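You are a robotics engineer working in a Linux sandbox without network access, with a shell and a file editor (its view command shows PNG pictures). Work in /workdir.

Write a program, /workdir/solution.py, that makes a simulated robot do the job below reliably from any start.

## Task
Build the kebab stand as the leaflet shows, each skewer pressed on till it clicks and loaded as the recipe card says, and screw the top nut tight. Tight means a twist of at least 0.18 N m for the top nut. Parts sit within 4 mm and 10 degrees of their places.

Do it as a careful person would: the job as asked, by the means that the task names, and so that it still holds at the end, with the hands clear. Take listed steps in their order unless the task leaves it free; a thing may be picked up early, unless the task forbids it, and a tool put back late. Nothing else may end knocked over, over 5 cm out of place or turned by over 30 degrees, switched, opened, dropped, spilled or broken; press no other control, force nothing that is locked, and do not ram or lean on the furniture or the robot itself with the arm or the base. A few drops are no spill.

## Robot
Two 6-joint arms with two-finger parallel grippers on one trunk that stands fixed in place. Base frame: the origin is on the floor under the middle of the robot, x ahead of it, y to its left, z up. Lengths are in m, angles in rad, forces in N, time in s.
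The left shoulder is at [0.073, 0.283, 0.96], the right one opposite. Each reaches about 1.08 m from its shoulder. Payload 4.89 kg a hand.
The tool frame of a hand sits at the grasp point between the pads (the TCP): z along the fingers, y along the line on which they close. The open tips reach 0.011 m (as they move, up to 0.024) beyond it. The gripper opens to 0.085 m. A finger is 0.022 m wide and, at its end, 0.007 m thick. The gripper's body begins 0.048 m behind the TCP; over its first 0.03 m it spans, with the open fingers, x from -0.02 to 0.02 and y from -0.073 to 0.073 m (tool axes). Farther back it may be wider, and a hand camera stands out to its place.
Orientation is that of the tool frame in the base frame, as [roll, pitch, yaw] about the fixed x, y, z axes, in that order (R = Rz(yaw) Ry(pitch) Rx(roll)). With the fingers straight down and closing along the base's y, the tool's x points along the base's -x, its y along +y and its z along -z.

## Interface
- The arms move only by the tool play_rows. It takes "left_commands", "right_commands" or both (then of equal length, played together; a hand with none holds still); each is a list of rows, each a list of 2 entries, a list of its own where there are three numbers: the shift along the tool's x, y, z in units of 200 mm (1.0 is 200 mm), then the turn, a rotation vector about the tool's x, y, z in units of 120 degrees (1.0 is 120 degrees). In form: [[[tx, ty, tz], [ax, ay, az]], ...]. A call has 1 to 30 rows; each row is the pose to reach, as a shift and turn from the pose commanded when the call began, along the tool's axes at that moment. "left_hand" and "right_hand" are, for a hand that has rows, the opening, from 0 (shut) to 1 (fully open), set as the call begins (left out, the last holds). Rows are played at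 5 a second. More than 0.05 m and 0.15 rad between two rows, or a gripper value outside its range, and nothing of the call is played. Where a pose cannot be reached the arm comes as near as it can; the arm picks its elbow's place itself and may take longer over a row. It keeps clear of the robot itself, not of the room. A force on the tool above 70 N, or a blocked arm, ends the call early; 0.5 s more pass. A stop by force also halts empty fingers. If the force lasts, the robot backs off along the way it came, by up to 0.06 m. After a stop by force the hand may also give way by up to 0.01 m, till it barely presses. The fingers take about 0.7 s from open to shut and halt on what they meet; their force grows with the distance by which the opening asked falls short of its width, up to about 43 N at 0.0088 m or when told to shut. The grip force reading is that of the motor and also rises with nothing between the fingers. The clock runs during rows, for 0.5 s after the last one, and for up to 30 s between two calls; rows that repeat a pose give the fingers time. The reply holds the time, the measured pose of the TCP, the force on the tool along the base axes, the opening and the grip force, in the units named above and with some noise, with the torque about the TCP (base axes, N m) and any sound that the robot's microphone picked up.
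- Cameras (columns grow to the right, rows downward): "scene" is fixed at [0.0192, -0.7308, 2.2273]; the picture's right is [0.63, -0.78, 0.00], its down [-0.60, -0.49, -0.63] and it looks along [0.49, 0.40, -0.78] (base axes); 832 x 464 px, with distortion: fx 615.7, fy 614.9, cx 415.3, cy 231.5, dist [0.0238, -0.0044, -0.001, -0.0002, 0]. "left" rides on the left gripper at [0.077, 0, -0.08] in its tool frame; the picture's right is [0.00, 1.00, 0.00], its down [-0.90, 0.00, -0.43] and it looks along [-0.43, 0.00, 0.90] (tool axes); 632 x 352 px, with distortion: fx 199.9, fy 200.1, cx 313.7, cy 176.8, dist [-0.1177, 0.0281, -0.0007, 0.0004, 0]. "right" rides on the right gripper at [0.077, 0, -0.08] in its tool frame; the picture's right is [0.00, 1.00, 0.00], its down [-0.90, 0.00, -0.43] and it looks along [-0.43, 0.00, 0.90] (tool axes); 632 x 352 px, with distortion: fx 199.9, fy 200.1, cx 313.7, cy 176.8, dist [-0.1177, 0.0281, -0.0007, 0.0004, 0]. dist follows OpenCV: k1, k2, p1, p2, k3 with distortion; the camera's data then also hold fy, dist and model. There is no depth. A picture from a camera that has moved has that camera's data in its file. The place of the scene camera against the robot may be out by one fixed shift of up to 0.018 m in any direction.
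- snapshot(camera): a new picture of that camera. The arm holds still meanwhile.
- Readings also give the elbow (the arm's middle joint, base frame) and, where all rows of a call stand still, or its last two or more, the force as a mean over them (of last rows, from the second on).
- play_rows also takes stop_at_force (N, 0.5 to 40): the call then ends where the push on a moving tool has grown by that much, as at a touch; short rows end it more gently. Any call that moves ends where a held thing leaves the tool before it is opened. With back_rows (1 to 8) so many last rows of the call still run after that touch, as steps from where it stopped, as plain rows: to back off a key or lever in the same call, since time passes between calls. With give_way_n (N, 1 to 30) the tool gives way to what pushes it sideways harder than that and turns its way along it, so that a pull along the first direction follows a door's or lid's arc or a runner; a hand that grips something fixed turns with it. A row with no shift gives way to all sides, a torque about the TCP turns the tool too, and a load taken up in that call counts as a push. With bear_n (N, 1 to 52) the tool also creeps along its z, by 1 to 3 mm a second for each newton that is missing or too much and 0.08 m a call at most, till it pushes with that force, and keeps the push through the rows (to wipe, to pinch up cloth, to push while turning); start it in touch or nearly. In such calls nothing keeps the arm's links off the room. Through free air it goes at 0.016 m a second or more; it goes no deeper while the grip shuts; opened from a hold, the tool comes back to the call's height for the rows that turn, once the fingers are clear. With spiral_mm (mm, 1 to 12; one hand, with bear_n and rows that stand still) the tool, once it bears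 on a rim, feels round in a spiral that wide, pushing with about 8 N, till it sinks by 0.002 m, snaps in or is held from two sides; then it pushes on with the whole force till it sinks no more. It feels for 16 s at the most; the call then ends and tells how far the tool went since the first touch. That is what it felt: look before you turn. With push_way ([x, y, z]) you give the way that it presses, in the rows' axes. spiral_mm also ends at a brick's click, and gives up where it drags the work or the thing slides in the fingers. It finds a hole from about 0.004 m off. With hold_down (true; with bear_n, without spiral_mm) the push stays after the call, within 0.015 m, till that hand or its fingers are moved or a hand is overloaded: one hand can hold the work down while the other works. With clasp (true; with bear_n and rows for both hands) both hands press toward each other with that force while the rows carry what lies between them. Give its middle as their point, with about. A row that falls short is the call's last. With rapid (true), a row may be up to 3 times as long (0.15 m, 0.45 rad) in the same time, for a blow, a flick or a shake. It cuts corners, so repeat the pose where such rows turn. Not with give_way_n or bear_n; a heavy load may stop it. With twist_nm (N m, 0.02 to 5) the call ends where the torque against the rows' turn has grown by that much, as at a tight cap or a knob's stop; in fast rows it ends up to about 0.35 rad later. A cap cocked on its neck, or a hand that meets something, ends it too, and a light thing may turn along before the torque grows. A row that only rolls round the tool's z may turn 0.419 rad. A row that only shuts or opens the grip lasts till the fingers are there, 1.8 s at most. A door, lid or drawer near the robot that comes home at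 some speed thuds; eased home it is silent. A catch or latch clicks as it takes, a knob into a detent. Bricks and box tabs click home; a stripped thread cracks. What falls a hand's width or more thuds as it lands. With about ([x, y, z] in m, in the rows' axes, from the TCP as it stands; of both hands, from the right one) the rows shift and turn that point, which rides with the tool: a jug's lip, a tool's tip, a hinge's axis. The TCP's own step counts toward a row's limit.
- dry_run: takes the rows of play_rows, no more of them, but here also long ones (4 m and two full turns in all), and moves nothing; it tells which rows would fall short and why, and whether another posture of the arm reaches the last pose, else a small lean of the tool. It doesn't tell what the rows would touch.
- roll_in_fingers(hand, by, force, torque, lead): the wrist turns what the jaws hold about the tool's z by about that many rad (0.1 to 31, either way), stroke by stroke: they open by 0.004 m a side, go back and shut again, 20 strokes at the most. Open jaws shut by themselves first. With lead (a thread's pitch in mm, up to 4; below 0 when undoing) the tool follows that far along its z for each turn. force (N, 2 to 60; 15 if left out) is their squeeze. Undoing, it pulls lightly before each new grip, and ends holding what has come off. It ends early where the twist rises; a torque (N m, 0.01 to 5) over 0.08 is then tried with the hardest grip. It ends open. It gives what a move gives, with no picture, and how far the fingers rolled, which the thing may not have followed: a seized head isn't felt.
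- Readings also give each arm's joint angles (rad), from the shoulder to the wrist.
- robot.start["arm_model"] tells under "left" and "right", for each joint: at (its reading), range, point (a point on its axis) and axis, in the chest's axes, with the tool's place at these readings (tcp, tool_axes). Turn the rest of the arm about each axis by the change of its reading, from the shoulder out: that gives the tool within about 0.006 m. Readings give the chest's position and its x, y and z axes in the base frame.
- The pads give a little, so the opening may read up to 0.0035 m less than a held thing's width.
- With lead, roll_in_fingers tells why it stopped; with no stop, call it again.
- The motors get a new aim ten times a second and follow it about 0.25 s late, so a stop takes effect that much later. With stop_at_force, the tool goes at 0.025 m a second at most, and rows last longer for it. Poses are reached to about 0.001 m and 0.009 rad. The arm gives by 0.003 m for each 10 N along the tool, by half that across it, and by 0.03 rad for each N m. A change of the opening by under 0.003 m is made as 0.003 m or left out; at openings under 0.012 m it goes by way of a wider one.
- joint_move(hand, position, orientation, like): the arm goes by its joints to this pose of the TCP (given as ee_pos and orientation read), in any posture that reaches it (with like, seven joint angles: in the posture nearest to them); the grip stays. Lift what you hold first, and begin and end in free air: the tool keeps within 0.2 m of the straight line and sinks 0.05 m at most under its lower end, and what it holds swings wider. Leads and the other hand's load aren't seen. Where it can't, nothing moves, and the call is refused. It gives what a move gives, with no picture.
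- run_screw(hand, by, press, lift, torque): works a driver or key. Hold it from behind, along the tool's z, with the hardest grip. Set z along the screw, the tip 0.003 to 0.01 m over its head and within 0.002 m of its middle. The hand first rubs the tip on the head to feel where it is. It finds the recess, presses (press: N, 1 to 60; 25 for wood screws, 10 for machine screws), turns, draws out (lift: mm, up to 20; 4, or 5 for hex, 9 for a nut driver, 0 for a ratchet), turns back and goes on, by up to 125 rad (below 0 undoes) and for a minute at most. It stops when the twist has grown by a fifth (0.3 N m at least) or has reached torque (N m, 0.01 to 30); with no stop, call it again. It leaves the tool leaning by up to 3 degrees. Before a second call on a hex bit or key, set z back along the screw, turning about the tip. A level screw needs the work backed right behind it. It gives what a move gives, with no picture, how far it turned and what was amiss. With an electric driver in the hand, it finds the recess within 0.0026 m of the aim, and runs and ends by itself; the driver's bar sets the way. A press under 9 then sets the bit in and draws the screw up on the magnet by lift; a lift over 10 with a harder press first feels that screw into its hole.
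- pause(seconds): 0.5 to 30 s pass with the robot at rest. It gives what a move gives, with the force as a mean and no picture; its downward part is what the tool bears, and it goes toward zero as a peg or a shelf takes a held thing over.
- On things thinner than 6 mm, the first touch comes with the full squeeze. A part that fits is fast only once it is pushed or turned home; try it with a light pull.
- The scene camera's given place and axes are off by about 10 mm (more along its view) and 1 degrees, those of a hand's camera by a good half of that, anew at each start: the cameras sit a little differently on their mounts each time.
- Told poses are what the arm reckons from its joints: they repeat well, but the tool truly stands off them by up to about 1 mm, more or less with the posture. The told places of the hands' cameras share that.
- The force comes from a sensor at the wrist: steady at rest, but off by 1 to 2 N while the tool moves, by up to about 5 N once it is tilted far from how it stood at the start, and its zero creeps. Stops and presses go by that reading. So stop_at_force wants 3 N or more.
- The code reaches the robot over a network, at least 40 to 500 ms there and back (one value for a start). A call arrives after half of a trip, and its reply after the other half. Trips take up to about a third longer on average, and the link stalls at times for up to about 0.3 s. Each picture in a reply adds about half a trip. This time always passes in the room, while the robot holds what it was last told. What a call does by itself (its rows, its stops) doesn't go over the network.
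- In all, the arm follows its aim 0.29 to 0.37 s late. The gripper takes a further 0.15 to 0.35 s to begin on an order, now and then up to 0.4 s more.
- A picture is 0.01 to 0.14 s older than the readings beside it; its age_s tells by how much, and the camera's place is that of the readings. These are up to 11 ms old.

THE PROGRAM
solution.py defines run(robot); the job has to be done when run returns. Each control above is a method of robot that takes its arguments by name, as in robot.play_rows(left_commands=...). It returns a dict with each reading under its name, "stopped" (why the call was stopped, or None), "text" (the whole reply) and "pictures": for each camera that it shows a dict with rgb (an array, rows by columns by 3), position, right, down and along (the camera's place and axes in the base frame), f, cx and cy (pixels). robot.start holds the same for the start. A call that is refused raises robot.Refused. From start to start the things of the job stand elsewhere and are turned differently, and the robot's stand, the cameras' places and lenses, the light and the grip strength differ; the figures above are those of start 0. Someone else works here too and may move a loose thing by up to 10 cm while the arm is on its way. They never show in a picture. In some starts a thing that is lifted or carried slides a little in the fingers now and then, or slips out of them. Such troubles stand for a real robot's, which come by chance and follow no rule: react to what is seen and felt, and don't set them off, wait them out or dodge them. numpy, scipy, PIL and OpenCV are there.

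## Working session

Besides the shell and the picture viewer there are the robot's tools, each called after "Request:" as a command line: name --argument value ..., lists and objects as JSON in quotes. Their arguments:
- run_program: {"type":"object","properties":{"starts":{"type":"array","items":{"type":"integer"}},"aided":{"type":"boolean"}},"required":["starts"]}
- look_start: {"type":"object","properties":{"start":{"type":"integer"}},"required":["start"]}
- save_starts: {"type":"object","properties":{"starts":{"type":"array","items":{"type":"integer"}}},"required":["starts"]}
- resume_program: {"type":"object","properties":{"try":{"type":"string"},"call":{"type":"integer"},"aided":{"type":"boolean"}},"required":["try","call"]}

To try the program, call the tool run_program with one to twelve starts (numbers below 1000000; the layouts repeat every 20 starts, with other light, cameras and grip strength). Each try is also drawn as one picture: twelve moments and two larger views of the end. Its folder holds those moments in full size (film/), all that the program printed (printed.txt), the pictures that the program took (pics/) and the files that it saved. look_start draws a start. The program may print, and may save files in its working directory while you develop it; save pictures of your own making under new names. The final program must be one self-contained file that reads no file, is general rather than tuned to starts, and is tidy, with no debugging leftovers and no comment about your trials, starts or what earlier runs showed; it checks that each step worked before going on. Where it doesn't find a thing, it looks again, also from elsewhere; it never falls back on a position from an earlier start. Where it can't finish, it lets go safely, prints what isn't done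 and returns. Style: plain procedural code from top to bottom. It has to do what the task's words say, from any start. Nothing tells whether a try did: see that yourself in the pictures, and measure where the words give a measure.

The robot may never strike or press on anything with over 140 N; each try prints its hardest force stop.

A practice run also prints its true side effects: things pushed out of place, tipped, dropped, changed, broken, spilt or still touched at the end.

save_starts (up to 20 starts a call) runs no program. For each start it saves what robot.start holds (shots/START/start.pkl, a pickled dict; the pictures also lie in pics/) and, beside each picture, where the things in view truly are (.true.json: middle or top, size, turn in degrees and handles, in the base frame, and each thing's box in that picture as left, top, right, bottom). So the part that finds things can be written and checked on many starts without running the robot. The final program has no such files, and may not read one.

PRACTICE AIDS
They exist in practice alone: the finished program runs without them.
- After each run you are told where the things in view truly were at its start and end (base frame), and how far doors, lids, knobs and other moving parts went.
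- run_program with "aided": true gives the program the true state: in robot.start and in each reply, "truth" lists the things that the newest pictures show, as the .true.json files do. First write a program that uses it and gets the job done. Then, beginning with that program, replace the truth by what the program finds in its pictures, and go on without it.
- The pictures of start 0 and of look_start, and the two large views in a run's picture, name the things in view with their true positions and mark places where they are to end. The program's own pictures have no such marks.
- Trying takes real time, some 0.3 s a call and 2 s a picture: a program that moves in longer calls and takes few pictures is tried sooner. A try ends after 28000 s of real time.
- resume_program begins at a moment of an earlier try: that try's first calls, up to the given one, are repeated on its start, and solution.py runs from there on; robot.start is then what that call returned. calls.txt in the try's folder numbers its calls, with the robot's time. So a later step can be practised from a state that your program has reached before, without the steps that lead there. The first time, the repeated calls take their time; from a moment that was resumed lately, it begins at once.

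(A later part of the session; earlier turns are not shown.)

```bash
cd /workdir && cat src/a_head.py src/b_vision.py
```

```text
"""Build the kebab stand: skewers, four layers of food, holder, butter cup and top nut.

Only the hand cameras are used. A hand's pose is [x, y, z, yaw, tilt]: the tool points straight down at
tilt 0, and leans about its closing axis otherwise. A thing's pose is the 4x4 frame of the middle of its
underside. Lengths are in m, angles in rad.
"""
import heapq
import itertools
from types import SimpleNamespace

import cv2
import numpy as np
from scipy import ndimage
from scipy.optimize import least_squares, linear_sum_assignment
from scipy.spatial.distance import cdist
from scipy.spatial.transform import Rotation

# ---------------------------------------------------------------- the workplace and the parts

SIDE = {"right": -1, "left": 1}
TABLE, BOARD = 0.740, 0.748                 # heights of the table top and the cutting board
BOARD_HALF = (0.15, 0.13)                   # half the board's length and width
RACK_FLOOR = 0.745                          # where a skewer's foot stands in the rack
TABLE_COLOUR = np.array([0.298, 0.386, 0.5])
WORK_AREA = (0.50, 1.24, -0.80, 0.70)       # x from, x to, y from, y to
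SIGN_LEAN, SIGN_HEIGHT = 0.5, 0.27          # leaflet and recipe card: set-back per height, and height

FOODS = ("corn", "onion", "courgette", "tomato")
SIZE = {  # radius, height
    "corn": (0.024, 0.026), "onion": (0.0225, 0.017), "courgette": (0.0205, 0.019), "tomato": (0.020, 0.022),
    "skewer": (0.011, 0.132), "holder": (0.012, 0.018), "cup": (0.027, 0.022), "nut": (0.017, 0.028),
    "stand": (0.091, 0.172), "rack": (0.075, 0.015), "board": (0.195, 0.008),
}
USUAL_LEAN = 0.3                            # of a piece that lies across the board's edge
HOLE_SHADE = 0.0006                         # how far under a piece's top its hole looks darkest
PEG_RADIUS = 0.052
PEG_ANGLES = np.radians([210, 90, -30])     # LEFT, BACK and RIGHT on the card, counted from the handle
PEG_TOP, PEG_SEAT, FOOT_HEIGHT = 0.760, 0.750, 0.018
COLLAR_TOP, POST_TOP = 0.860, 0.912
POST_PARTS = ("holder", "cup", "nut")
THREAD_PITCH = 0.001

UP = np.array([0.0, 0.0, 1.0])
NO_BALLS = np.zeros((0, 4))                 # bodies are modelled as balls: x, y, z, radius
job = SimpleNamespace()


class Trouble(Exception):
    """A step did not work out; it may be tried again."""


# ---------------------------------------------------------------- geometry

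def wrap(angle, period=2 * np.pi):
    return (angle + period / 2) % period - period / 2


def heading(angle):
    angle = np.asarray(angle, float)
    return np.stack([np.cos(angle), np.sin(angle), np.zeros_like(angle)], -1)


def frame(position, yaw=0.0):
    result = np.eye(4)
    result[:3, :3] = Rotation.from_rotvec(UP * yaw).as_matrix()
    result[:3, 3] = position
    return result


def yaw_of(pose):
    return np.arctan2(pose[1, 0], pose[0, 0])


def lean_of(pose):
    return np.arccos(np.clip(pose[2, 2], -1, 1))


def apply(pose, points):
    return np.asarray(points) @ pose[:3, :3].T + pose[:3, 3]


def tool_frames(poses):
    """4x4 frames of the tool for one or many hand poses."""
    poses = np.asarray(poses, float)
    ahead, tilt = heading(poses[..., 3]), poses[..., 4, None]
    result = np.zeros(poses.shape[:-1] + (4, 4))
    result[..., :3, 0] = -np.cos(tilt) * ahead - np.sin(tilt) * UP
    result[..., :3, 1] = heading(poses[..., 3] + np.pi / 2)
    result[..., :3, 2] = np.sin(tilt) * ahead - np.cos(tilt) * UP
    result[..., :3, 3] = poses[..., :3]
    result[..., 3, 3] = 1
    return result


def finger_reach(width):
    return 0.024 - 0.013 * ((width - 0.012) / 0.073) ** 2


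def gripper_boxes(width):
    """Low and high corners of boxes round the half of the hand on the tool's +y side."""
    tip, pad = finger_reach(width), width / 2
    boxes = np.array([
        [-0.011, pad, tip - 0.012, 0.011, pad + 0.009, tip],
        [-0.011, pad, -0.020, 0.011, pad + 0.014, tip - 0.012],
        [-0.020, max(pad - 0.012, 0.006), -0.048, 0.020, pad + 0.032, -0.017],
        [-0.020, -0.01, -0.100, 0.020, 0.073, -0.048],
        [-0.038, -0.01, -0.140, 0.038, 0.040, -0.080],
        [-0.056, -0.01, -0.122, -0.030, 0.018, -0.078],
        [0.057, -0.01, -0.120, 0.099, 0.018, -0.078],
        [0.030, -0.01, -0.130, 0.072, 0.018, -0.098]])
    return boxes[:, :3], boxes[:, 3:]


# ---------------------------------------------------------------- pictures

def make_view(hand, picture, tool, width):
    """A picture with its camera, balanced on the table's colour, and a mask of what the fingers leave free."""
    axes = Rotation.from_matrix(np.column_stack([picture["right"], picture["down"], picture["along"]]))
    view = SimpleNamespace(
        hand=hand, tool=tool, axes=axes.as_matrix(), position=np.array(picture["position"]),
        focal=np.array([picture["f"], picture["fy"]]), centre=np.array([picture["cx"], picture["cy"]]),
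        dist=picture["dist"], rgb=picture["rgb"].astype(np.float32))
    mask = np.ones(view.rgb.shape[:2], np.uint8)
    mask[-40:] = 0
    pad = width / 2
    sections = [(0.013, pad - 0.001, pad + 0.010, finger_reach(width) + 0.002),     # half width, y from, y to, z
                (0.014, pad - 0.001, pad + 0.018, -0.015), (0.021, 0.0, pad + 0.036, -0.05)]
    for side, pair in itertools.product((1, -1), zip(sections, sections[1:])):
        corners = [(x, side * y, z) for half, inner, outer, z in pair for x in (-half, half) for y in (inner, outer)]
        pixels = project(view, apply(tool, corners))
        cv2.fillConvexPoly(mask, cv2.convexHull(pixels.astype(np.int32)), 0)
    view.mask = cv2.erode(mask, np.ones((7, 7)), borderValue=0)

    pixels = project(view, ground_grid(0.01, TABLE))
    colours = sample(view.rgb, pixels)[sample(view.mask, pixels) > 0] + 1
    redness = np.log(colours[:, 0] / colours[:, 2])
    table = np.median(colours[redness < np.percentile(redness, 10) + 0.15], 0)
    job.casts[hand].append(table / table[2])
    view.rgb *= (TABLE_COLOUR / np.median(job.casts[hand], 0) / table[2]).astype(np.float32)
    return view


def camera(view, mount=None):
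    """Place and axes of a view's camera, corrected for how it sits on its mount."""
    mount = job.mount[view.hand] if mount is None else mount
    return view.position + view.axes @ mount[:3], view.axes @ Rotation.from_rotvec(mount[3:]).as_matrix()


def project(view, points, mount=None):
    position, axes = camera(view, mount)
    local = (np.asarray(points) - position) @ axes
    flat = local[..., :2] / np.maximum(local[..., 2:], 1e-6)
    flat /= np.maximum(np.linalg.norm(flat, axis=-1, keepdims=True) / 2.4, 1)
    x, y = flat[..., 0], flat[..., 1]
    k1, k2, p1, p2, k3 = view.dist
    r2 = x * x + y * y
    radial = 1 + r2 * (k1 + r2 * (k2 + r2 * k3))
    bent = np.stack([x * radial + 2 * p1 * x * y + p2 * (r2 + 2 * x * x),
                     y * radial + p1 * (r2 + 2 * y * y) + 2 * p2 * x * y], -1)
    return bent * view.focal + view.centre


def sample(image, pixels):
    grid = pixels.reshape(len(pixels), -1, 2).astype(np.float32)
    values = cv2.remap(image, grid, None, cv2.INTER_LINEAR)
    return values.reshape(pixels.shape[:-1] + image.shape[2:])


def ground_grid(step, height, area=WORK_AREA):
    xs, ys = np.arange(area[0], area[1], step), np.arange(area[2], area[3], step)
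    return np.stack(np.broadcast_arrays(xs[:, None], ys[None, :], height), -1)


def colour_classes(rgb):
    hue, saturation, value = np.moveaxis(cv2.cvtColor(rgb, cv2.COLOR_RGB2HSV), -1, 0)

    def hues(first, last, least_saturation):
        return ((hue - first) % 360 < last - first) & (saturation > least_saturation)

    return {
        "table": hues(200, 230, 0.27) & (value > 0.22) | hues(185, 230, 0.14) & (value > 0.7),
        "corn": hues(38, 60, 0.25) & (value > 0.3),
        "onion": hues(265, 340, 0.08) & (value > 0.15),
        "courgette": hues(61, 160, 0.16),
        "tomato": hues(-15, 14, 0.33) & (value > 0.36),
        "cup": hues(0, 30, 0.5) & (value < 0.5),
        "rack": hues(20, 38, 0.24) & (saturation < 0.56),
        "handle": hues(170, 198, 0.52),
        "grey": (saturation < 0.27) & (value > 0.3),
        "dark": (value < 0.3) & (rgb[..., 2] > 0.9 * rgb[..., 0]),
    }


# ---------------------------------------------------------------- finding things roughly

CELL = 0.002


def colour_maps(views, height, area=WORK_AREA):
    """For each colour class, a map of the level at this height: the share of the views that show it there."""
    grid = ground_grid(CELL, height, area)
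    maps, total = {}, np.zeros(grid.shape[:2])
    for view in views:
        pixels = project(view, grid)
        offset = camera(view)[0] - grid
        distance = np.linalg.norm(offset, axis=-1)
        weight = sample(view.mask, pixels) * (offset[..., 2] / distance) ** 3
        total += weight
        for name, shown in colour_classes(sample(view.rgb, pixels)).items():
            maps[name] = maps.get(name, 0) + weight * shown
    maps = {name: (summed / np.maximum(total, 0.02)).astype(np.float32) for name, summed in maps.items()}
    return dict(maps, grid=grid, seen=total > 0.02)


def mean_under(image, stencil, reach):
    """The mean of a map under a stencil, given as a test on x and y, for each place of the stencil."""
    steps = np.arange(-round(reach / CELL), round(reach / CELL) + 1) * CELL
    kernel = stencil(steps[:, None], steps[None, :]).astype(np.float32)
    return cv2.filter2D(image, -1, kernel / kernel.sum(), borderType=cv2.BORDER_CONSTANT)


def ring_mean(image, inner, outer):
    return mean_under(image, lambda x, y: (np.hypot(x, y) >= inner) & (np.hypot(x, y) <= outer), outer)


def bar_mean(image, yaws, start, end, half_width):
    def bars(x, y):
        along = np.array([x * np.cos(yaw) + y * np.sin(yaw) for yaw in yaws])
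        across = np.array([y * np.cos(yaw) - x * np.sin(yaw) for yaw in yaws])
        return ((along >= start) & (along <= end) & (abs(across) <= half_width)).any(0)

    return mean_under(image, bars, end + half_width)


def likeness(kind, maps):
    """How much each place of the maps looks like a thing of this kind, and the thing's yaw there."""
    if kind == "stand":
        yaws = np.radians(np.arange(0, 360, 6))
        pan = ring_mean(1 - maps["table"], 0.06, 0.09) * (0.5 + ring_mean(maps["table"], 0.095, 0.11)) / 1.5
        scores = [pan * bar_mean(maps["handle"], [yaw], 0.112, 0.148, 0.01) for yaw in yaws]
    elif kind == "board":
        yaws = np.radians(np.arange(0, 180, 3))
        covered = sum(maps[name] for name in FOODS + ("grey",)).clip(0, 1) * maps["seen"]
        scores = [2.3 * bar_mean(covered, [yaw], -0.15, 0.15, 0.13)
                  - 1.3 * bar_mean(1 - maps["table"], [yaw], -0.175, 0.175, 0.155) for yaw in yaws]
    elif kind == "rack":
        yaws = np.radians(np.arange(0, 180, 4))
        scores = [bar_mean(maps["rack"], [yaw], -0.075, 0.075, 0.025) for yaw in yaws]
    elif kind == "holder":
        yaws = np.radians(np.arange(0, 120, 5))
        scores = [bar_mean(maps["grey"], yaw + PEG_ANGLES - PEG_ANGLES[0], 0, 0.058, 0.004)
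                  - 1.5 * bar_mean(1 - maps["table"], yaw + PEG_ANGLES - PEG_ANGLES[0] + np.pi, 0.025, 0.06, 0.012)
                  for yaw in yaws]
    else:
        yaws, radius = [0.0], SIZE[kind][0]
        colour = maps[{"nut": "dark", "skewer": "grey"}.get(kind, kind)]
        scores = [ring_mean(colour, {"corn": 0.016}.get(kind, 0.005), radius)
                  - 1.5 * ring_mean(colour, radius + 0.012, radius + 0.02)]
    return np.max(scores, 0), np.asarray(yaws)[np.argmax(scores, 0)]


def candidates(kind, maps, count, allowed=True):
    """The likeliest places of things of a kind, best first, as (score, x and y, yaw)."""
    score, yaw = likeness(kind, maps)
    score = np.nan_to_num(score) * allowed
    found = []
    for _ in range(count):
        cell = np.unravel_index(score.argmax(), score.shape)
        place = maps["grid"][cell][:2]
        found.append((score[cell], place, yaw[cell]))
        score[np.linalg.norm(maps["grid"][..., :2] - place, axis=-1) < 0.035] = 0
    return found


def board_distance(points):
    """How far points lie outside the cutting board; below zero on it."""
    local = (points[..., :2] - job.board[:2, 3]) @ job.board[:2, :2]
    return (abs(local) - BOARD_HALF).max(-1)


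def find_table(maps, things=()):
    """Note the table's front and side edges, and the line where the signs stand on it."""
    grid = maps["grid"]
    blue = ndimage.binary_opening(maps["table"] > 0.5, np.ones((5, 3))) | (board_distance(grid) < 0.005)
    labels = ndimage.label(blue)[0]
    blue = labels == 1 + np.bincount(labels.ravel())[1:].argmax()
    columns = np.flatnonzero(blue.sum(0) > 0.12 / CELL)
    job.table = (np.median(grid[blue.argmax(0)[columns], 0, 0]), grid[0, columns[0], 1], grid[0, columns[-1], 1])
    free = (maps["table"] > 0.35) | (board_distance(grid) < 0.01) | (table_margin(grid) < 0.01)
    for thing in things:
        free |= np.linalg.norm(grid[..., :2] - thing.pose[:2, 3], axis=-1) < SIZE[thing.kind][0] + 0.004
    labels = ndimage.label(ndimage.binary_opening(~free, np.ones((15, 15))))[0]
    signs = np.isin(labels, labels[-1]) & (labels > 0)
    signs[-1] = True
    job.signs = grid[signs.argmax(0), np.arange(grid.shape[1])]


def table_margin(points):
    """How far points lie within the table's front and side edges."""
    front, right, left = job.table
    return np.minimum(points[..., 0] - front, np.minimum(points[..., 1] - right, left - points[..., 1]))


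def sign_margin(points):
    """How far points lie in front of the signs."""
    return np.interp(points[..., 1], job.signs[:, 1], job.signs[:, 0]) - points[..., 0]


def on_table(points):
    return (table_margin(points) > -0.005) & (sign_margin(points) > 0)


# ---------------------------------------------------------------- calibrating a hand's camera

def find_hole(view, guess, reach):
    """Where the view shows the dark hole of a piece of food, on the level of this guess at it; or None."""
    step, edge = 0.0005, 24
    grid = ground_grid(step, guess[2], np.repeat(guess[:2], 2) + (reach + edge * step) * np.array([-1, 1, -1, 1]))
    pixels = project(view, grid)
    offset = camera(view)[0] - guess
    if offset[2] < 0.62 * np.linalg.norm(offset):
        return None
    light = sample(view.rgb, pixels).max(-1) + 0.01
    middle = ndimage.gaussian_filter(light, 5)
    darkness = 1 - middle / ndimage.gaussian_filter(light, 9)
    around = np.min([np.roll(middle, shift, (0, 1)) for shift in np.round(18 * heading(np.arange(8) * np.pi / 4))
                     [:, :2].astype(int)], 0)
    likely = (darkness == ndimage.maximum_filter(darkness, 5)) * (around - middle)
    likely *= ndimage.minimum_filter(sample(view.mask, pixels), 2 * edge - 8)
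    likely = np.pad(likely[edge:-edge, edge:-edge], edge)
    row, column = np.unravel_index(likely.argmax(), likely.shape)
    if likely.max() < 0.04:
        return None
    shift = [peak_offset(*darkness[row - 1:row + 2, column]), peak_offset(*darkness[row, column - 1:column + 2]), 0]
    return grid[row, column] + step * np.array(shift)


def peak_offset(before, peak, after):
    return np.clip(0.5 * (after - before) / np.maximum(2 * peak - before - after, 1e-9), -0.5, 0.5)


def hole_errors(views, tops, reach):
    """A function that tells by how many pixels the holes near these points miss given places, for a mount."""
    sights = []
    for view in views:
        holes = {index: find_hole(view, top, reach) for index, top in enumerate(tops)}
        seen = [index for index, hole in holes.items() if hole is not None]
        if seen:
            sights.append((view, seen, project(view, [holes[index] for index in seen])))

    def errors(points, mount=None):
        misses = [(project(view, points[seen], mount) - pixels).ravel() for view, seen, pixels in sights]
        return np.concatenate([np.zeros(0)] + misses)

    return errors


def calibrate(hand, views):
    """Find how the camera sits on its mount, from the holes in the food as seen from many sides."""
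    maps = colour_maps(views, 0.76)
    foods = [(*place, SIZE[kind][1] - HOLE_SHADE) for kind in FOODS
             for score, place, _ in candidates(kind, maps, 3, maps["grid"][..., 0] < 1.05) if score > 0.35]
    heights = np.reshape(foods, (-1, 3))[:, 2]
    tops = np.reshape(foods, (-1, 3)) + (TABLE + BOARD) / 2 * UP
    unknowns = np.concatenate([job.mount[hand], tops.ravel()])
    for reach, level_weight in ((0.022, 0), (0.01, 0), (0.004, 600)):
        misses = hole_errors(views, unknowns[6:].reshape(-1, 3), reach)
        if len(misses(tops)) < 40:
            raise Trouble(f"the {hand} camera sees too little of the food to be calibrated")

        def errors(values):
            points = values[6:].reshape(-1, 3)
            bases = points[:, 2] - heights
            return np.concatenate([misses(points, values[:6]), 5 * values[:6], 5 * (points - tops).ravel(),
                                   level_weight * (bases - nearest_level(bases))])

        unknowns = least_squares(errors, unknowns, loss="cauchy", f_scale=60 * reach, x_scale=0.001, max_nfev=40).x
        job.mount[hand] = unknowns[:6]
    if np.median(abs(misses(unknowns[6:].reshape(-1, 3)))) > 0.3:
        raise Trouble(f"the pictures of the {hand} camera do not agree with each other")


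def food_pose(kind, place, views):
    """The pose of a piece of food near this place, from its hole. It lies flat, or leans on the board's edge."""
    radius, height = SIZE[kind]
    guess = np.array([*place, (BOARD if board_distance(place) < 0 else TABLE) + height - HOLE_SHADE])
    top = guess
    for reach in (0.012, 0.004):
        misses = hole_errors(views, [top], reach)
        top = least_squares(lambda point: np.append(misses(point[None]), 30 * (point - guess)), top,
                            loss="cauchy", f_scale=60 * reach, x_scale=0.001).x
    base = top[2] + HOLE_SHADE - height
    if base < TABLE + 0.002 or board_distance(top) > radius + 0.015:
        return frame([*top[:2], TABLE])
    if board_distance(top) < (0.006 if base > BOARD - 0.0007 else -0.004):
        return frame([*top[:2], BOARD])
    outward = [board_distance(top + 0.002 * step) - board_distance(top - 0.002 * step) for step in np.eye(3)[:2]]
    pose = frame(top, np.arctan2(outward[1], outward[0]))
    pose[:3, :3] = pose[:3, :3] @ Rotation.from_rotvec([0, USUAL_LEAN, 0]).as_matrix()
    return pose @ frame([0, 0, HOLE_SHADE - height])


def nearest_level(height):
    return np.where(height > (TABLE + BOARD) / 2, BOARD, TABLE)


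# ---------------------------------------------------------------- measuring things by their edges

DARKER = (-0.4, -0.4, -0.2)
GREY_ON_BLUE = (1.4, 0.0, -0.83)
INSIDE = {  # weights of red, green and blue that make a thing stand out from what lies round it
    "corn": (0.5, 0.5, -1.0), "onion": (1.2, -1.4, 0.2), "courgette": (-0.2, 1.3, -1.1),
    "tomato": (1.0, -0.5, -0.5), "cup": (1.0, -0.3, -0.7), "handle": (-1.3, 1.0, 0.0),
    "nut": (0.2, -0.2, -0.8), "foot": (-0.62, 0.0, 1.0),
}
WALL = {  # radius of a round thing's outline, and the heights of its lower and upper edge
    "corn": (0.023, 0.0025, 0.0254), "onion": (0.0215, 0.0034, 0.0167), "courgette": (0.020, 0.001, 0.0187),
    "tomato": (0.019, 0.005, 0.0178), "cup": (0.027, 0.0055, 0.0207),
}


def circle(radius, height, weights, count, depth=0.0, centre=(0, 0, 0)):
    """Edge points: place, outward normal, depth of the wall below, and two sets of colour weights."""
    normals = heading(np.arange(count) * 2 * np.pi / count)
    return edge_rows(np.add(centre, radius * normals + height * UP), normals, depth, weights)


def straight(start, end, weights, count, depth=0.0):
    """Edge points along a line that has the thing on its left."""
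    normal = np.cross(np.subtract(end, start), UP)
    return edge_rows(np.linspace(start, end, count), normal / np.linalg.norm(normal), depth, weights)


def edge_rows(points, normals, depth, weights):
    rows = np.zeros((len(points), 13))
    rows[:, :3], rows[:, 3:6], rows[:, 6], rows[:, 7:] = points, normals, depth, np.resize(weights, 6)
    return rows


def turned_copies(rows, count):
    copies = []
    for step in range(count):
        turn = frame(0, step * 2 * np.pi / count)
        copies.append(np.column_stack([apply(turn, rows[:, :3]), apply(turn, rows[:, 3:6]), rows[:, 6:]]))
    return np.concatenate(copies)


def outline(kind):
    """The edges by which a thing of this kind is measured."""
    radius, height = SIZE[kind]
    if kind in WALL:
        rim, low, high = WALL[kind]
        parts = [circle(rim, high, INSIDE[kind], 48, depth=high - low), circle(0.0033, height, DARKER, 20)]
    elif kind == "skewer":
        parts = [circle(radius, FOOT_HEIGHT, (GREY_ON_BLUE, INSIDE["foot"]), 40)]
    elif kind == "nut":
        flat = straight((0.0153, -0.006, height), (0.0153, 0.006, height), INSIDE["nut"], 7, depth=0.012)
        parts = [turned_copies(flat, 6)]
    elif kind == "holder":
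        arm = [circle(0.0091, 0.004, GREY_ON_BLUE, 16, centre=(PEG_RADIUS, 0, 0))[np.r_[0:6, 11:16]],
               straight((0.018, -0.005, 0.004), (0.041, -0.005, 0.004), GREY_ON_BLUE, 8),
               straight((0.041, 0.005, 0.004), (0.018, 0.005, 0.004), GREY_ON_BLUE, 8)]
        parts = [turned_copies(np.concatenate(arm), 3), circle(radius, height, GREY_ON_BLUE, 24),
                 circle(0.003, height, DARKER, 16)]
    elif kind == "board":
        corners = [(x * BOARD_HALF[0], y * BOARD_HALF[1], height) for x, y in ((1, 1), (-1, 1), (-1, -1), (1, -1))]
        parts = [straight(corners[side - 1], corners[side], GREY_ON_BLUE, 30, depth=height) for side in range(4)]
    else:
        near, far, half, top = 0.109, 0.144, 0.0125, 0.0226
        parts = [circle(radius, 0.0191, GREY_ON_BLUE, 120)[4:-3],
                 straight((near, -half, top), (far, -half, top), INSIDE["handle"], 16, depth=0.0096),
                 straight((far, half, top), (near, half, top), INSIDE["handle"], 16, depth=0.0096)]
    return np.concatenate(parts)


def visible_edges(rows, pose, view, blockers):
    """Those edge points that the view shows: their rows, places, and normals in the picture."""
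    points, normals = apply(pose, rows[:, :3]), rows[:, 3:6] @ pose[:3, :3].T
    eye = camera(view)[0]
    facing = np.sum((eye - points) * normals, 1) > 0
    points -= (facing * rows[:, 6])[:, None] * pose[:3, 2]
    pixels = project(view, points)
    tangents = project(view, points + 1e-4 * np.cross(pose[:3, 2], normals)) - pixels
    across = tangents[:, ::-1] * [1, -1] / np.maximum(np.linalg.norm(tangents, axis=1, keepdims=True), 1e-12)
    across *= np.sign(np.sum((project(view, points + 1e-4 * normals) - pixels) * across, 1))[:, None]
    distance = np.linalg.norm(points - eye, axis=1)
    along = (points - eye) / distance[:, None] @ (blockers[:, :3] - eye).T
    miss = np.sum((blockers[:, :3] - eye) ** 2, 1) - along ** 2
    hidden = ((miss < (blockers[:, 3] + 0.002) ** 2) & (along > 0) & (along < distance[:, None] - 0.01)).any(1)
    shown = (sample(view.mask, pixels) > 0) & ~hidden
    return rows[shown], points[shown], across[shown]


def edge_strength(rows, view, pixels, across):
    """How sharply the colour turns into the thing's at these pixels, given as [edge point, trial, 2]."""
    step = 0.75 * across[:, None]
    change = sample(view.rgb, pixels - step) - sample(view.rgb, pixels + step)
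    return np.einsum("ntc,nkc->ntk", change, rows[:, 7:].reshape(-1, 2, 3)).max(-1)


def search_pose(rows, pose, views, blockers, reach, yaws=(0.0,)):
    """The best of the poses that lie within this reach of the given one and are turned by one of the yaws."""
    shifts = ground_grid(max(reach / 12, 0.0007), 0.0, reach * np.array([-1, 1.01, -1, 1.01])).reshape(-1, 3)
    best = (-np.inf, pose)
    for yaw in yaws:
        trial, score = pose @ frame(0, yaw), np.zeros(len(shifts))
        for view in views:
            shown, points, across = visible_edges(rows, trial, view, blockers)
            if len(shown):
                strength = edge_strength(shown, view, project(view, points[:, None] + shifts), across)
                score += np.tanh(strength / 0.06).sum(0)
        if score.max() > best[0]:
            best = (score.max(), frame(shifts[score.argmax()]) @ trial)
    return best[1]


def fit_pose(rows, pose, views, blockers, freedoms):
    """Slide and turn a thing till its edges lie on those in the views.

    Each freedom is a shift and a turn about the thing's origin, in the base's axes. Returns the pose, the
    share of the visible edge that was found, and how many edge points that is.
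    """
    freedoms, offsets, pose = np.array(freedoms, float), np.linspace(-3, 3, 13), pose.copy()
    for tolerance in (2.0, 1.5, 1.0, 0.7, 0.6, 0.6):
        misses, slopes, weights = [np.zeros(0)], [np.zeros((0, len(freedoms)))], [np.zeros(0)]
        for view in views:
            shown, points, across = visible_edges(rows, pose, view, blockers)
            if not len(shown):
                continue
            pixels = project(view, points)
            strength = edge_strength(shown, view, pixels[:, None] + offsets[:, None] * across[:, None], across)
            peak = 1 + (strength * np.exp(-(offsets / (2.5 * tolerance)) ** 2 / 2))[:, 1:-1].argmax(1)
            around = [strength[np.arange(len(peak)), peak + step] for step in (-1, 0, 1)]
            misses.append(offsets[peak] + 0.5 * peak_offset(*around))
            weights.append(np.clip(around[1] / 0.03 - 0.3, 0, 1))
            motion = freedoms[:, :3] + np.cross(freedoms[:, 3:], (points - pose[:3, 3])[:, None])
            moved = project(view, points[:, None] + 1e-5 * motion) - pixels[:, None]
            slopes.append(np.einsum("nfc,nc->nf", moved, across) / 1e-5)
        misses, slopes, weights = map(np.concatenate, (misses, slopes, weights))
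        robust = weights / (1 + (misses / tolerance) ** 2) ** 2
        damping = np.diag(np.where(freedoms[:, :3].any(1), 1e5, 10))
        step = np.linalg.solve(slopes.T * robust @ slopes + damping, slopes.T @ (robust * misses)) @ freedoms
        pose[:3, :3] = Rotation.from_rotvec(step[3:]).as_matrix() @ pose[:3, :3]
        pose[:3, 3] += step[:3]
    found = np.sum(weights * (abs(misses) < 1.2))
    return pose, found / max(len(misses), 1), found



def measure(kind, pose, views, reach, yaws=(0.0,), blockers=NO_BALLS):
    """The pose of a thing that stands near this one and at its height, and the share of its edge that was found."""
    rows = outline(kind)
    pose = search_pose(rows, pose, views, blockers, reach, yaws)
    freedoms = np.eye(6)[[0, 1, 5] if len(yaws) > 1 else [0, 1]]
    pose, share, found = fit_pose(rows, pose, views, blockers, freedoms)
    return pose, min(share, 3 * found / len(rows))


# ---------------------------------------------------------------- the recipe card

def read_recipe(view):
    """The foods for the LEFT, BACK and RIGHT skewer, from the bottom up, by the colours of the card's fields."""
    columns, rows = np.array([0.109, 0.0, -0.109]), np.array([0.038, 0.074, 0.110, 0.147])
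    inside = [(y, z) for y in (-0.041, -0.02, 0.02, 0.041) for z in (-0.011, 0.011)]
    between = [(-0.054, 0.0), (0.054, 0.0)]
    spots = np.array([[[(column + y, row + z) for y, z in inside + between] for row in rows] for column in columns])
    classes = colour_classes(view.rgb)
    colours = np.stack([classes[kind] & (view.mask > 0) for kind in FOODS], -1).astype(np.float32)
    feet = (job.signs[::2, None] * [1, 1, 0] + [(shift, 0, TABLE) for shift in np.arange(-0.02, 0.021, 0.005)])
    feet = feet[abs(feet[..., 1] - view.position[1]) < 0.3]
    best = (-np.inf, None)
    for yaw in np.radians(np.arange(-30, 31, 3)):
        on_card = spots @ [heading(yaw + np.pi / 2), 0.5 * heading(yaw) + 0.866 * UP]
        shown = sample(colours, project(view, feet[:, None, None, None] + on_card))
        shares = shown[..., :len(inside), :].mean(-2)
        score = (shares.max(-1) - 0.5 * shown[..., len(inside):, :].mean(-2).sum(-1)).mean((1, 2))
        if score.max() > best[0]:
            best = (score.max(), shares[score.argmax()])
    ranked = np.sort(best[1], -1)
    if (ranked[..., -1] - ranked[..., -2]).min() < 0.3:
        raise Trouble("the recipe card cannot be read")
    return [[FOODS[index] for index in column] for column in best[1].argmax(-1)]
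```

```bash
cd /workdir && cat src/c_plan.py src/d_move.py src/e_survey.py
```

```text
# ---------------------------------------------------------------- room for the arm

GRIP = {  # height of the grip on the thing, its depth beyond the TCP, the thing's width there, opening to hold with
    "skewer": (0.112, 0.0, 0.005, 0.0), "holder": (0.015, 0.015, 0.024, 0.0),
    "cup": (0.012, 0.015, 0.054, 0.048), "nut": (0.020, 0.015, 0.033, 0.0),
    **{kind: (0.013, 0.015, 2 * SIZE[kind][0], 2 * SIZE[kind][0] - 0.003) for kind in FOODS},
}
PLAY = 0.014                                # how much wider than a thing the fingers open for it
HOVER = 0.055                               # how far over a grip the hand stops to look
PARKED = {hand: np.array([0.5, 0.5 * side, 1.05, 0.0, 0.0]) for hand, side in SIDE.items()}


def row_of_balls(start, end, radius):
    count = 2 + int(np.linalg.norm(np.subtract(end, start)) / max(radius, 0.005))
    return np.insert(np.linspace(start, end, count), 3, radius, 1)


def ring_of_balls(ring, height, radius):
    count = 2 + int(2 * np.pi * ring / max(1.3 * radius, 0.007))
    return np.insert(ring * heading(np.arange(count) * 2 * np.pi / count) + height * UP, 3, radius, 1)


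def balls_of(kind, pose):
    """Balls that make up a thing at this pose."""
    radius, height = SIZE[kind]
    if kind == "stand":
        parts = [ring_of_balls(0.089, 0.016, 0.005), row_of_balls((0.1, 0, 0.012), (0.14, 0, 0.012), 0.014),
                 row_of_balls((0, 0, 0), (0, 0, height - 0.003), 0.003), [(0, 0, COLLAR_TOP - TABLE - 0.004, 0.009)]]
    elif kind == "rack":
        parts = [row_of_balls((-0.068, y, 0.007), (0.068, y, 0.007), 0.009) for y in (-0.018, 0.018)]
    elif kind == "skewer":
        parts = [row_of_balls((0, 0, 0.02), (0, 0, height - 0.003), 0.003), [(0, 0, 0.011, radius)]]
    elif kind == "holder":
        parts = [row_of_balls((0, 0, 0.002), 0.057 * heading(step * 2 * np.pi / 3), 0.004) for step in range(3)]
        parts.append([(0, 0, 0.009, radius)])
    else:
        parts = [ring_of_balls(radius - 0.006, level, 0.006) for level in (0.006, height - 0.006)]
        parts.append([(0, 0, height / 2, height / 2)])
    balls = np.concatenate(parts)
    return np.column_stack([apply(pose, balls[:, :3]), balls[:, 3]])


def sign_balls():
    """Balls along the faces of the signs, which lean back and may overhang to the side."""
    parts = []
    for height in np.arange(0.005, SIGN_HEIGHT, 0.02):
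        foot = ndimage.minimum_filter1d(job.signs[:, 0], 1 + 2 * int(0.2 * height / CELL))
        face = np.broadcast_arrays(foot + SIGN_LEAN * height + 0.016, job.signs[:, 1], TABLE + height - 0.007, 0.016)
        parts.append(np.column_stack(face)[::9])
    return np.concatenate(parts)


def obstacles(without=None):
    things = [thing for thing in job.things if thing is not without and thing is not job.held]
    return np.concatenate([sign_balls()] + [balls_of(thing.kind, thing.pose) for thing in things])


def arm_layout(hand, poses):
    """For each hand pose, whether the arm reaches it, and points along the middle of its wrist and forearm."""
    tools = tool_frames(poses)
    along, shoulder = tools[:, :3, 2], job.shoulder[hand]
    wrist = tools[:, :3, 3] - 0.242 * along
    distance = np.linalg.norm((wrist - shoulder)[:, :2], axis=1)
    azimuth = np.arctan2(*(wrist - shoulder)[:, 1::-1].T) + SIDE[hand] * np.arcsin(np.minimum(0.134 / distance, 1))
    across = heading(azimuth + np.pi / 2)
    link = np.cross(along, across)
    link /= np.linalg.norm(link, axis=1, keepdims=True)
    knuckle = wrist - 0.1 * link
    forearm_end = knuckle + SIDE[hand] * 0.134 * across
    span = np.linalg.norm(forearm_end - shoulder, axis=1, keepdims=True)
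    back = (shoulder - forearm_end) / span
    bend = np.arccos(np.clip((span ** 2 + 0.392 ** 2 - 0.425 ** 2) / (2 * 0.392 * span), -1, 1))
    forearm = np.cos(bend) * back + np.sin(bend) * np.cross(across, back)
    roll = np.arctan2(np.sum(link * tools[:, :3, 1], 1), -np.sum(link * tools[:, :3, 0], 1))
    roll = poses[:, 3] - azimuth + wrap(-roll - poses[:, 3] + azimuth)
    reached = (span[:, 0] < 0.808) & (span[:, 0] > 0.25) & (abs(roll) < 2.95) & (SIDE[hand] * poses[:, 1] > -0.33)
    points = [wrist + 0.06 * along, wrist + 0.03 * along, (knuckle + forearm_end) / 2]
    points += [wrist - length * link for length in (0, 0.04, 0.08, 0.115)]
    points += [forearm_end + length * forearm for length in (0, 0.05, 0.1, 0.15, 0.2, 0.25)]
    return reached, np.stack(points, 1)


def clearance(hand, poses, width, balls, load=NO_BALLS):
    """For each hand pose, the room that the hand, the arm and the load (in the tool's frame) leave; -1 if out of reach."""
    reached, arm = arm_layout(hand, poses)
    room = np.full(len(poses), -1.0)
    if not reached.any():
        return room
    tools, arm = tool_frames(poses[reached]), arm[reached]
    low, high = gripper_boxes(width)
    corners = np.where(np.array(list(itertools.product((0, 1), repeat=3)))[:, None], low, high).reshape(-1, 3)
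    corners = np.concatenate([corners, corners * [1, -1, 1], load[:, :3] - load[:, 3:] * [0, 0, 0.5]])
    outer = np.einsum("pij,cj->pci", tools[:, :3, :3], corners) + tools[:, None, :3, 3]
    floor = np.where(board_distance(outer) < 0.003, BOARD, TABLE)
    tall = balls[balls[:, 2] > arm[..., 2].min() - 0.12]
    to_arm = (cdist(arm.reshape(-1, 3), tall[:, :3]) - tall[:, 3]).reshape(len(arm), -1).min(1, initial=1)
    gaps = [4 * (outer[..., 2] - floor).min(1), (np.minimum(to_arm, arm[..., 2].min(1) - BOARD) - 0.048) / 2]
    near = balls[cdist(tools[:, :3, 3] - 0.05 * tools[:, :3, 2], balls[:, :3]).min(0) < 0.16]
    local = np.einsum("pbi,pij->pbj", near[:, :3] - tools[:, None, :3, 3], tools[:, :3, :3]).astype(np.float32)
    for ball in load:
        gaps.append((np.linalg.norm(local - ball[:3], axis=-1) - near[:, 3]).min(1, initial=1) - ball[3])
    local[..., 1] = abs(local[..., 1])
    for box in zip(low, high):
        gaps.append((np.linalg.norm(local - local.clip(*box), axis=-1) - near[:, 3]).min(1, initial=1))
    room[reached] = np.min(gaps, 0)
    return room


def between(start, end, step=0.015):
    """Evenly spaced hand poses from one to the other."""
    return np.linspace(start, end, 2 + int(way_length(start, end) / step))


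def way_length(start, end):
    change = np.subtract(end, start)
    return np.hypot(np.linalg.norm(change[..., :3], axis=-1), 0.15 * np.linalg.norm(change[..., 3:], axis=-1))


def plan_way(hand, start, goal, width, load):
    """The corners of a short way with room to spare from one hand pose to another."""
    balls, nodes = obstacles(), [start, goal]
    for end, other in ((start, goal), (goal, start)):
        inward = np.arctan2(*(job.shoulder[hand] - end[:3])[1::-1])
        shifts = [np.zeros(3)] + [back * heading(inward + turn) for back in (0.04, 0.1, 0.2) for turn in (-0.8, 0, 0.8)]
        for rise, shift, source in itertools.product((0.0, 0.03, 0.07, 0.12, 0.19), shifts, (end, other)):
            nodes.append([*(end[:3] + rise * UP + shift), *source[3:]])
    nodes = np.array(nodes)
    room = clearance(hand, nodes, width, balls, load)

    def wanted(poses, margin):
        near_ends = [room[end] - 0.002 + 5 * margin * way_length(poses, nodes[end]) for end in (0, 1)]
        return np.minimum(np.minimum(*near_ends), margin)

    for margin in (0.025, 0.012, 0.004):
        open_nodes = set(np.flatnonzero((room > wanted(nodes, margin)) & (nodes[:, 2] < 1.15))) | {0, 1}
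        queue = [(0.0, 0.0, [0])]
        for _ in range(20000):
            if not queue:
                break
            _, length, route = heapq.heappop(queue)
            if route[-1] not in open_nodes:
                continue
            poses = between(nodes[route[-2:][0]], nodes[route[-1]])
            if np.any(clearance(hand, poses, width, balls, load) < wanted(poses, margin)):
                continue
            if route[-1] == 1:
                return nodes[route[1:]]
            open_nodes.remove(route[-1])
            for index in open_nodes:
                total = length + way_length(nodes[route[-1]], nodes[index]) + 0.05
                heapq.heappush(queue, (total + 2 * way_length(nodes[index], goal), total, route + [index]))
    raise Trouble(f"the {hand} hand has no clear way to where it has to go")


# ---------------------------------------------------------------- choosing how to take a thing

TILTS = np.radians([0, -5, 5, -10, -15, 10, -20, -25, 15, -32, -39, -46])
YAWS = np.radians(np.arange(-210, 211, 10))
STROKE = np.pi / 3                          # the nut is turned by whole flats


def grip_poses(kind, places, yaws, tilt):
    """Hand poses that hold a thing which stands at these places, as [place, yaw, 5]."""
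    height, depth = GRIP[kind][:2]
    poses = np.zeros((len(places), len(yaws), 5))
    poses[..., 3], poses[..., 4] = yaws, tilt
    poses[..., :3] = np.array(places)[:, None] + (height + 0.008 * abs(np.sin(tilt)) * (depth > 0)) * UP
    poses[..., :3] -= depth * tool_frames(poses)[..., :3, 2]
    return poses


def way_down_costs(hand, kind, poses, balls):
    """The cost of coming down through grip poses as far as each of them; infinite where there is no room."""
    room = np.minimum(*[clearance(hand, poses.reshape(-1, 5), GRIP[kind][2] + play, balls) for play in (0, PLAY)])
    room = np.minimum.accumulate(room.reshape(poses.shape[:2]))
    return np.where(room > 0.002, 2 * np.clip(1 - room / 0.014, 0, 1) ** 2 + 0.05 * abs(poses[..., 3]), np.inf)


def pick_options(hand, thing, tilt, balls):
    """The grips on a thing, one for each yaw, and their costs."""
    place, yaws = apply(thing.pose, [0, 0, SIZE[thing.kind][1] / 2]), YAWS
    leaning = lean_of(thing.pose) > 0.1
    place[2] = BOARD - 0.002 if leaning else thing.pose[2, 3]
    if thing.kind == "nut":
        yaws = wrap(yaw_of(thing.pose) + STROKE / 2, STROKE) + STROKE * np.arange(-3, 4)
    poses = grip_poses(thing.kind, place + np.outer([HOVER, HOVER / 2, 0], UP), yaws, tilt)
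    costs = way_down_costs(hand, thing.kind, poses, balls)[-1]
    costs += 2 * leaning * np.sin(yaws - yaw_of(thing.pose)) ** 2
    costs += 0.5 * (thing.kind == "holder") * (1 - np.cos(3 * (yaws + np.pi - yaw_of(thing.pose))))
    return poses[-1], costs


def place_options(hand, kind, goal, yaws, tilt, balls):
    """For each yaw, the best height at which to let go of a thing at its goal, and the cost."""
    heights = np.linspace(goal.entry + 0.015, goal.release[0], 2 + int((goal.entry - goal.release[0]) / 0.008))
    places = [(*goal.place, height) for height in heights]
    costs = way_down_costs(hand, kind, grip_poses(kind, places, yaws, tilt), balls)
    costs += np.where(heights > goal.release[1] + 1e-6, np.inf, 20 * (heights - heights[-1]))[:, None]
    if kind == "nut":
        costs += way_down_costs(hand, kind, grip_poses(kind, places, yaws - STROKE, tilt), balls)
    if goal.on_stand:
        eyes = np.append(goal.place, TABLE) - 0.077 * heading(yaws)
        costs += 3 * np.linalg.norm(eyes - job.stand.pose[:3, 3], axis=1)
        costs += 0.25 * (1 + np.cos(yaws - yaw_of(job.stand.pose)))
    return heights[costs.argmin(0)], costs.min(0)


def plan_carry(thing, goal, hands=SIDE):
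    """The cheapest way to take a thing and bring it to a goal with one hand, or None."""
    balls, best = obstacles(thing), SimpleNamespace(cost=np.inf)
    for tilt, hand in itertools.product(TILTS, hands):
        cost = max(4 * tilt, -2 * tilt) + 0.1 * (hand != job.hand) - 0.5 * SIDE[hand] * (thing.pose[1, 3] + goal.place[1])
        if cost > best.cost:
            continue
        grips, pick_costs = pick_options(hand, thing, tilt, balls)
        if np.isinf(pick_costs).all():
            continue
        yaws = YAWS
        if thing.kind == "holder" and goal.on_stand:
            yaws = YAWS + wrap(goal.yaw - yaw_of(thing.pose), YAWS[1] - YAWS[0])
        releases, place_costs = place_options(hand, thing.kind, goal, yaws, tilt, balls)
        turns = yaws - grips[:, 3, None]
        costs = cost + pick_costs[:, None] + place_costs + 0.1 * abs(turns)
        if thing.kind == "holder" and goal.on_stand:
            costs[abs(wrap(turns - goal.yaw + yaw_of(thing.pose), 2 * np.pi / 3)) > 0.01] = np.inf
        pick, place = np.unravel_index(costs.argmin(), costs.shape)
        if costs.min() < best.cost:
            best = SimpleNamespace(cost=costs.min(), hand=hand, grip=grips[pick], yaw=yaws[place], tilt=tilt,
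                                   release=releases[place], goal=goal)
    return best if best.cost < np.inf else None


def stand_goal(kind, peg=None):
    """Where a thing goes on the stand: the height at which it meets its rod, its seat, and where to let it go."""
    place, yaw = job.stand.pose[:2, 3], yaw_of(job.stand.pose) + PEG_ANGLES[0]
    if peg is not None:
        place = apply(job.stand.pose, PEG_RADIUS * heading(PEG_ANGLES[peg]))[:2]
    if kind == "skewer":
        entry, seat = PEG_TOP, PEG_SEAT
    elif kind in FOODS:
        entry = PEG_SEAT + SIZE["skewer"][1]
        seat = PEG_SEAT + FOOT_HEIGHT + sum(SIZE[thing.kind][1] for thing in job.things
                                            if thing.kind in FOODS and thing.peg == peg)
    else:
        entry = POST_TOP
        seat = COLLAR_TOP + sum(SIZE[part][1] for part in POST_PARTS[:POST_PARTS.index(kind)])
    release = (seat, seat)
    if kind in FOODS:
        release = (max(seat + 0.003, 0.81), entry - 0.035)
    return SimpleNamespace(place=place, yaw=yaw, entry=entry, seat=seat, release=release, on_stand=True, peg=peg)


def free_spots(thing):
    """Goals on the flat table or board with room all round them, those near the stand and the robot first."""
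    spots = ground_grid(0.02, 0.76).reshape(-1, 3)
    balls, radius = obstacles(thing), 0.06 if thing.kind == "holder" else SIZE[thing.kind][0]
    room = (cdist(spots, balls[:, :3]) - balls[:, 3]).min(1) - radius
    edge = board_distance(spots)
    free = (room > 0.02) & (table_margin(spots) > radius + 0.025) & (sign_margin(spots) > 0.08)
    free &= (edge > radius + 0.01) | (edge < -radius - 0.005)
    free &= np.linalg.norm(spots[:, :2] - job.stand.pose[:2, 3], axis=1) > 0.12
    cost = np.linalg.norm(spots - [0.7, 0.05, 0.76], axis=1) + 0.5 * np.linalg.norm(spots - thing.pose[:3, 3], axis=1)
    goals = []
    for index in np.argsort(cost - 4 * np.minimum(room, 0.05)):
        if free[index] and all(np.linalg.norm(spots[index, :2] - goal.place) > 0.05 for goal in goals):
            level = BOARD if edge[index] < 0 else TABLE
            goals.append(SimpleNamespace(place=spots[index, :2], entry=level + 0.015, seat=level,
                                         release=(level, level), on_stand=False))
    return goals


def plan_step(pieces, goal):
    """Which of these things to take and how: straight to the goal, or to a spot from where that is easier."""
    options = [(plan_carry(thing, goal), thing) for thing in pieces if lean_of(thing.pose) < 0.1]
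    options = [(plan.cost, plan, thing) for plan, thing in options if plan]
    if not any(cost < 2.4 for cost, _, _ in options) and pieces[0].kind != "skewer":
        for thing in pieces:
            pose = thing.pose
            for spot in free_spots(thing)[:10]:
                plan = plan_carry(thing, spot)
                thing.pose = frame([*spot.place, spot.seat], yaw_of(pose))
                onward = plan and plan_carry(thing, goal)
                thing.pose = pose
                if onward:
                    options.append((plan.cost + onward.cost + 0.5, plan, thing))
                    break
    if not options:
        raise Trouble(f"no hand can bring the {pieces[0].kind} to its place")
    return min(options, key=lambda option: option[0])[1:]


# ---------------------------------------------------------------- moving

def note(reply):
    """Keep the newest readings."""
    for hand, side in SIDE.items():
        tool = frame(reply[f"{hand}_ee_pos"])
        tool[:3, :3] = Rotation.from_euler("xyz", reply[f"{hand}_orientation"]).as_matrix()
        joints = reply[f"{hand}_joint angles"]
        rolled = side * (joints[6] - joints[0])
        yaw = rolled + wrap(np.arctan2(-tool[0, 1], tool[1, 1]) - rolled)
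        job.tool[hand], job.width[hand] = tool, reply[f"{hand}_gripper_width"]
        job.pose[hand] = np.array([*tool[:3, 3], yaw, np.arctan2(-tool[2, 0], -tool[2, 2])])
    job.reply = reply


def play(hand, tools, **options):
    """Send the tool through these frames. Tells whether a touch or a twist has ended the call early."""
    steps = np.linalg.inv(job.tool[hand]) @ tools
    turns = Rotation.from_matrix(steps[:, :3, :3]).as_rotvec() / np.radians(120)
    rows = np.stack([steps[:, :3, 3] / 0.2, turns], 1).round(6).tolist()
    note(job.robot.play_rows(**{f"{hand}_commands": rows}, **options))
    stopped = job.reply["stopped"]
    if stopped and "left the tool" in stopped:
        kind, job.held = job.held.kind if job.held else "thing", None
        raise Trouble(f"the {kind} slipped out of the {hand} hand")
    if stopped and not options.keys() & {"stop_at_force", "twist_nm", "bear_n"}:
        raise Trouble(f"the {hand} arm was stopped: {stopped}")
    return bool(stopped)


def eased(count):
    """The shares of a way that rows have covered if they start and end softly, and one row at rest."""
    share = np.append(np.arange(1, count + 1) / count, 1.0)
    return share ** 2 * (3 - 2 * share)


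def move(hand, goal):
    """Go straight to a hand pose."""
    change = goal - job.pose[hand]
    count = 2 + int(max(np.linalg.norm(change[:3]) / 0.03, np.linalg.norm(change[3:]) / 0.09))
    legs = 1 + count // 27
    for end in np.linspace(job.pose[hand], goal, legs + 1)[1:]:
        start = job.pose[hand]
        play(hand, tool_frames(start + np.outer(eased(1 + count // legs), end - start)))
    if way_length(job.pose[hand], goal) > 0.012:
        raise Trouble(f"the {hand} hand did not get where it was sent")


def shift(hand, offset):
    """Move the hand by this much without turning it."""
    shares = eased(1 + int(np.linalg.norm(offset) / 0.015))
    play(hand, np.array([frame(share * np.asarray(offset)) for share in shares]) @ job.tool[hand])


def lower(hand, depth, step, force=4):
    """Lower the hand by this much, in rows of this length. Tells whether it touched something on the way."""
    depths = np.linspace(0, depth, min(2 + int(abs(depth) / step), 30))[1:]
    return play(hand, np.array([frame(-down * UP) for down in depths]) @ job.tool[hand], stop_at_force=force)


def set_opening(hand, width):
    play(hand, job.tool[hand][None], **{f"{hand}_hand": min(width / 0.085, 1.0)})


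def downward(hand):
    """The way straight down, in the tool's axes."""
    return (-job.tool[hand][2, :3]).tolist()


def travel(hand, goal):
    """Take a clear way to a hand pose; the other hand goes out of the way first."""
    if hand != job.hand:
        travel(job.hand, PARKED[job.hand])
        job.hand = hand
    load = balls_of(job.held.kind, job.grasp) if job.held else NO_BALLS
    for corner in plan_way(hand, job.pose[hand], goal, job.width[hand], load):
        move(hand, corner)


def look(hand):
    return make_view(hand, job.robot.snapshot(camera=hand)["pictures"][hand], job.tool[hand], job.width[hand])


# ---------------------------------------------------------------- looking over the table

SURVEY = {
    "right": [(0.68, -0.52, 1.03, 0, 0), (0.80, -0.50, 1.02, 1.5, 0), (0.78, -0.32, 1.0, 0, 0),
              (0.82, -0.22, 1.01, -1.5, 0), (0.72, 0.02, 0.98, -1.9, -0.1), (0.72, 0.02, 1.0, -0.9, 0),
              (0.70, -0.12, 1.03, 0, 0.1), (0.72, 0.05, 0.98, 0, 0.35), (0.72, 0.05, 0.98, 1.2, 0),
              (0.74, 0.05, 0.98, 2.2, -0.1), (0.78, 0.05, 0.98, 3.0, -0.5)],
    "left": [(0.68, 0.42, 1.03, 0, 0), (0.74, 0.28, 1.0, 0.9, 0), (0.76, 0.25, 0.98, 1.9, -0.1),
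             (0.76, 0.05, 1.0, 0, 0), (0.76, 0.22, 0.98, -1.2, 0), (0.78, 0.22, 0.98, -2.2, -0.1),
             (0.84, 0.22, 0.98, -3.0, -0.5)],
}
OTHER_PLACES = [(0, 0, 0, 0, 0), (-0.04, 0.05, 0.01, 0.2, -0.1), (-0.02, -0.05, 0.02, -0.2, 0.1)]
CARD_VIEWS = [(0.78, 0.15, 1.02, 0, 0.75), (0.72, 0.25, 1.04, 0, 0.7), (0.72, 0.02, 1.04, 0, 0.7)]
TURNS = {"stand": np.radians([-4, -2, 0, 2, 4]), "board": np.radians([-3, -1.5, 0, 1.5, 3]),
         "holder": np.radians([-4, 0, 4]), "nut": np.radians(np.arange(-30, 30, 6))}


def new_thing(kind, pose):
    return SimpleNamespace(kind=kind, pose=pose, placed=False, peg=None)


def loose(kind):
    return [thing for thing in job.things if thing.kind == kind and not thing.placed]


def steep_views(views, place):
    offsets = [camera(view)[0] - place for view in views]
    steepness = np.array([offset[2] / np.linalg.norm(offset) for offset in offsets])
    return [view for view, steep in zip(views, steepness) if steep > min(0.78, steepness.max() - 0.1)]


def move_stand(pose):
    """Note where the stand is now, with all that is on it."""
    change = pose @ np.linalg.inv(job.stand.pose)
    for thing in job.things:
        if thing.placed:
            thing.pose = change @ thing.pose
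    job.stand.pose = pose


def survey():
    """Look over the whole table with both hands, each time from other places, and note where everything is."""
    views = []
    for hand in sorted(SIDE, key=lambda hand: hand != job.hand):
        set_opening(hand, 0.085)
        poses = np.add(SURVEY[hand], OTHER_PLACES[job.surveys % len(OTHER_PLACES)])
        for pose in poses[clearance(hand, poses, 0.085, obstacles()) > 0.01]:
            travel(hand, pose)
            views.append(look(hand))
    job.surveys += 1
    for hand in SIDE.keys() - job.calibrated:
        calibrate(hand, [view for view in views if view.hand == hand])
        job.calibrated.add(hand)
    take_stock(views)


def take_stock(views):
    high, low = colour_maps(views, 0.76), colour_maps(views, 0.743)
    _, place, yaw = candidates("board", low, 1)[0]
    job.board = measure("board", frame([*place, TABLE], yaw), views, 0.012, TURNS["board"])[0]
    find_table(low)
    allowed = on_table(high["grid"])

    _, place, yaw = candidates("stand", high, 1, allowed)[0]
    pose, share = measure("stand", frame([*place, TABLE], yaw), steep_views(views, [*place, TABLE]), 0.01, TURNS["stand"])
    if share < 0.4:
        raise Trouble("the stand is not to be seen")
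    move_stand(pose)
    job.things = [job.stand] + [thing for thing in job.things if thing.placed and thing is not job.stand]
    allowed &= np.linalg.norm(high["grid"][..., :2] - pose[:2, 3], axis=-1) > SIZE["stand"][0] + 0.01

    _, place, yaw = candidates("rack", high, 1, allowed)[0]
    rack = new_thing("rack", frame([*place, TABLE], yaw))
    guesses = [("skewer", rack.pose @ frame([slot, 0, RACK_FLOOR - TABLE])) for slot in (-0.05, 0, 0.05)]
    for kind in POST_PARTS:
        if not any(thing.kind == kind for thing in job.things):
            for _, place, yaw in candidates(kind, low if kind == "holder" else high, 3, allowed):
                guesses.append((kind, frame([*place, BOARD if board_distance(place) < 0 else TABLE], yaw)))
    for kind, pose in guesses:
        pose, share = measure(kind, pose, steep_views(views, pose[:3, 3]), 0.008, TURNS.get(kind, (0.0,)))
        if share > 0.5 and (kind == "skewer" or not loose(kind)):
            job.things.append(new_thing(kind, pose))
    for kind in FOODS:
        job.things += [new_thing(kind, food_pose(kind, place, views))
                       for score, place, _ in candidates(kind, high, 4, allowed) if score > 0.4]
    job.things.append(rack)
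    find_table(low, job.things)


def learn_recipe():
    job.card_looks += 1
    travel("left", np.array(CARD_VIEWS[(job.card_looks - 1) % len(CARD_VIEWS)], float))
    job.recipe = read_recipe(look("left"))
```

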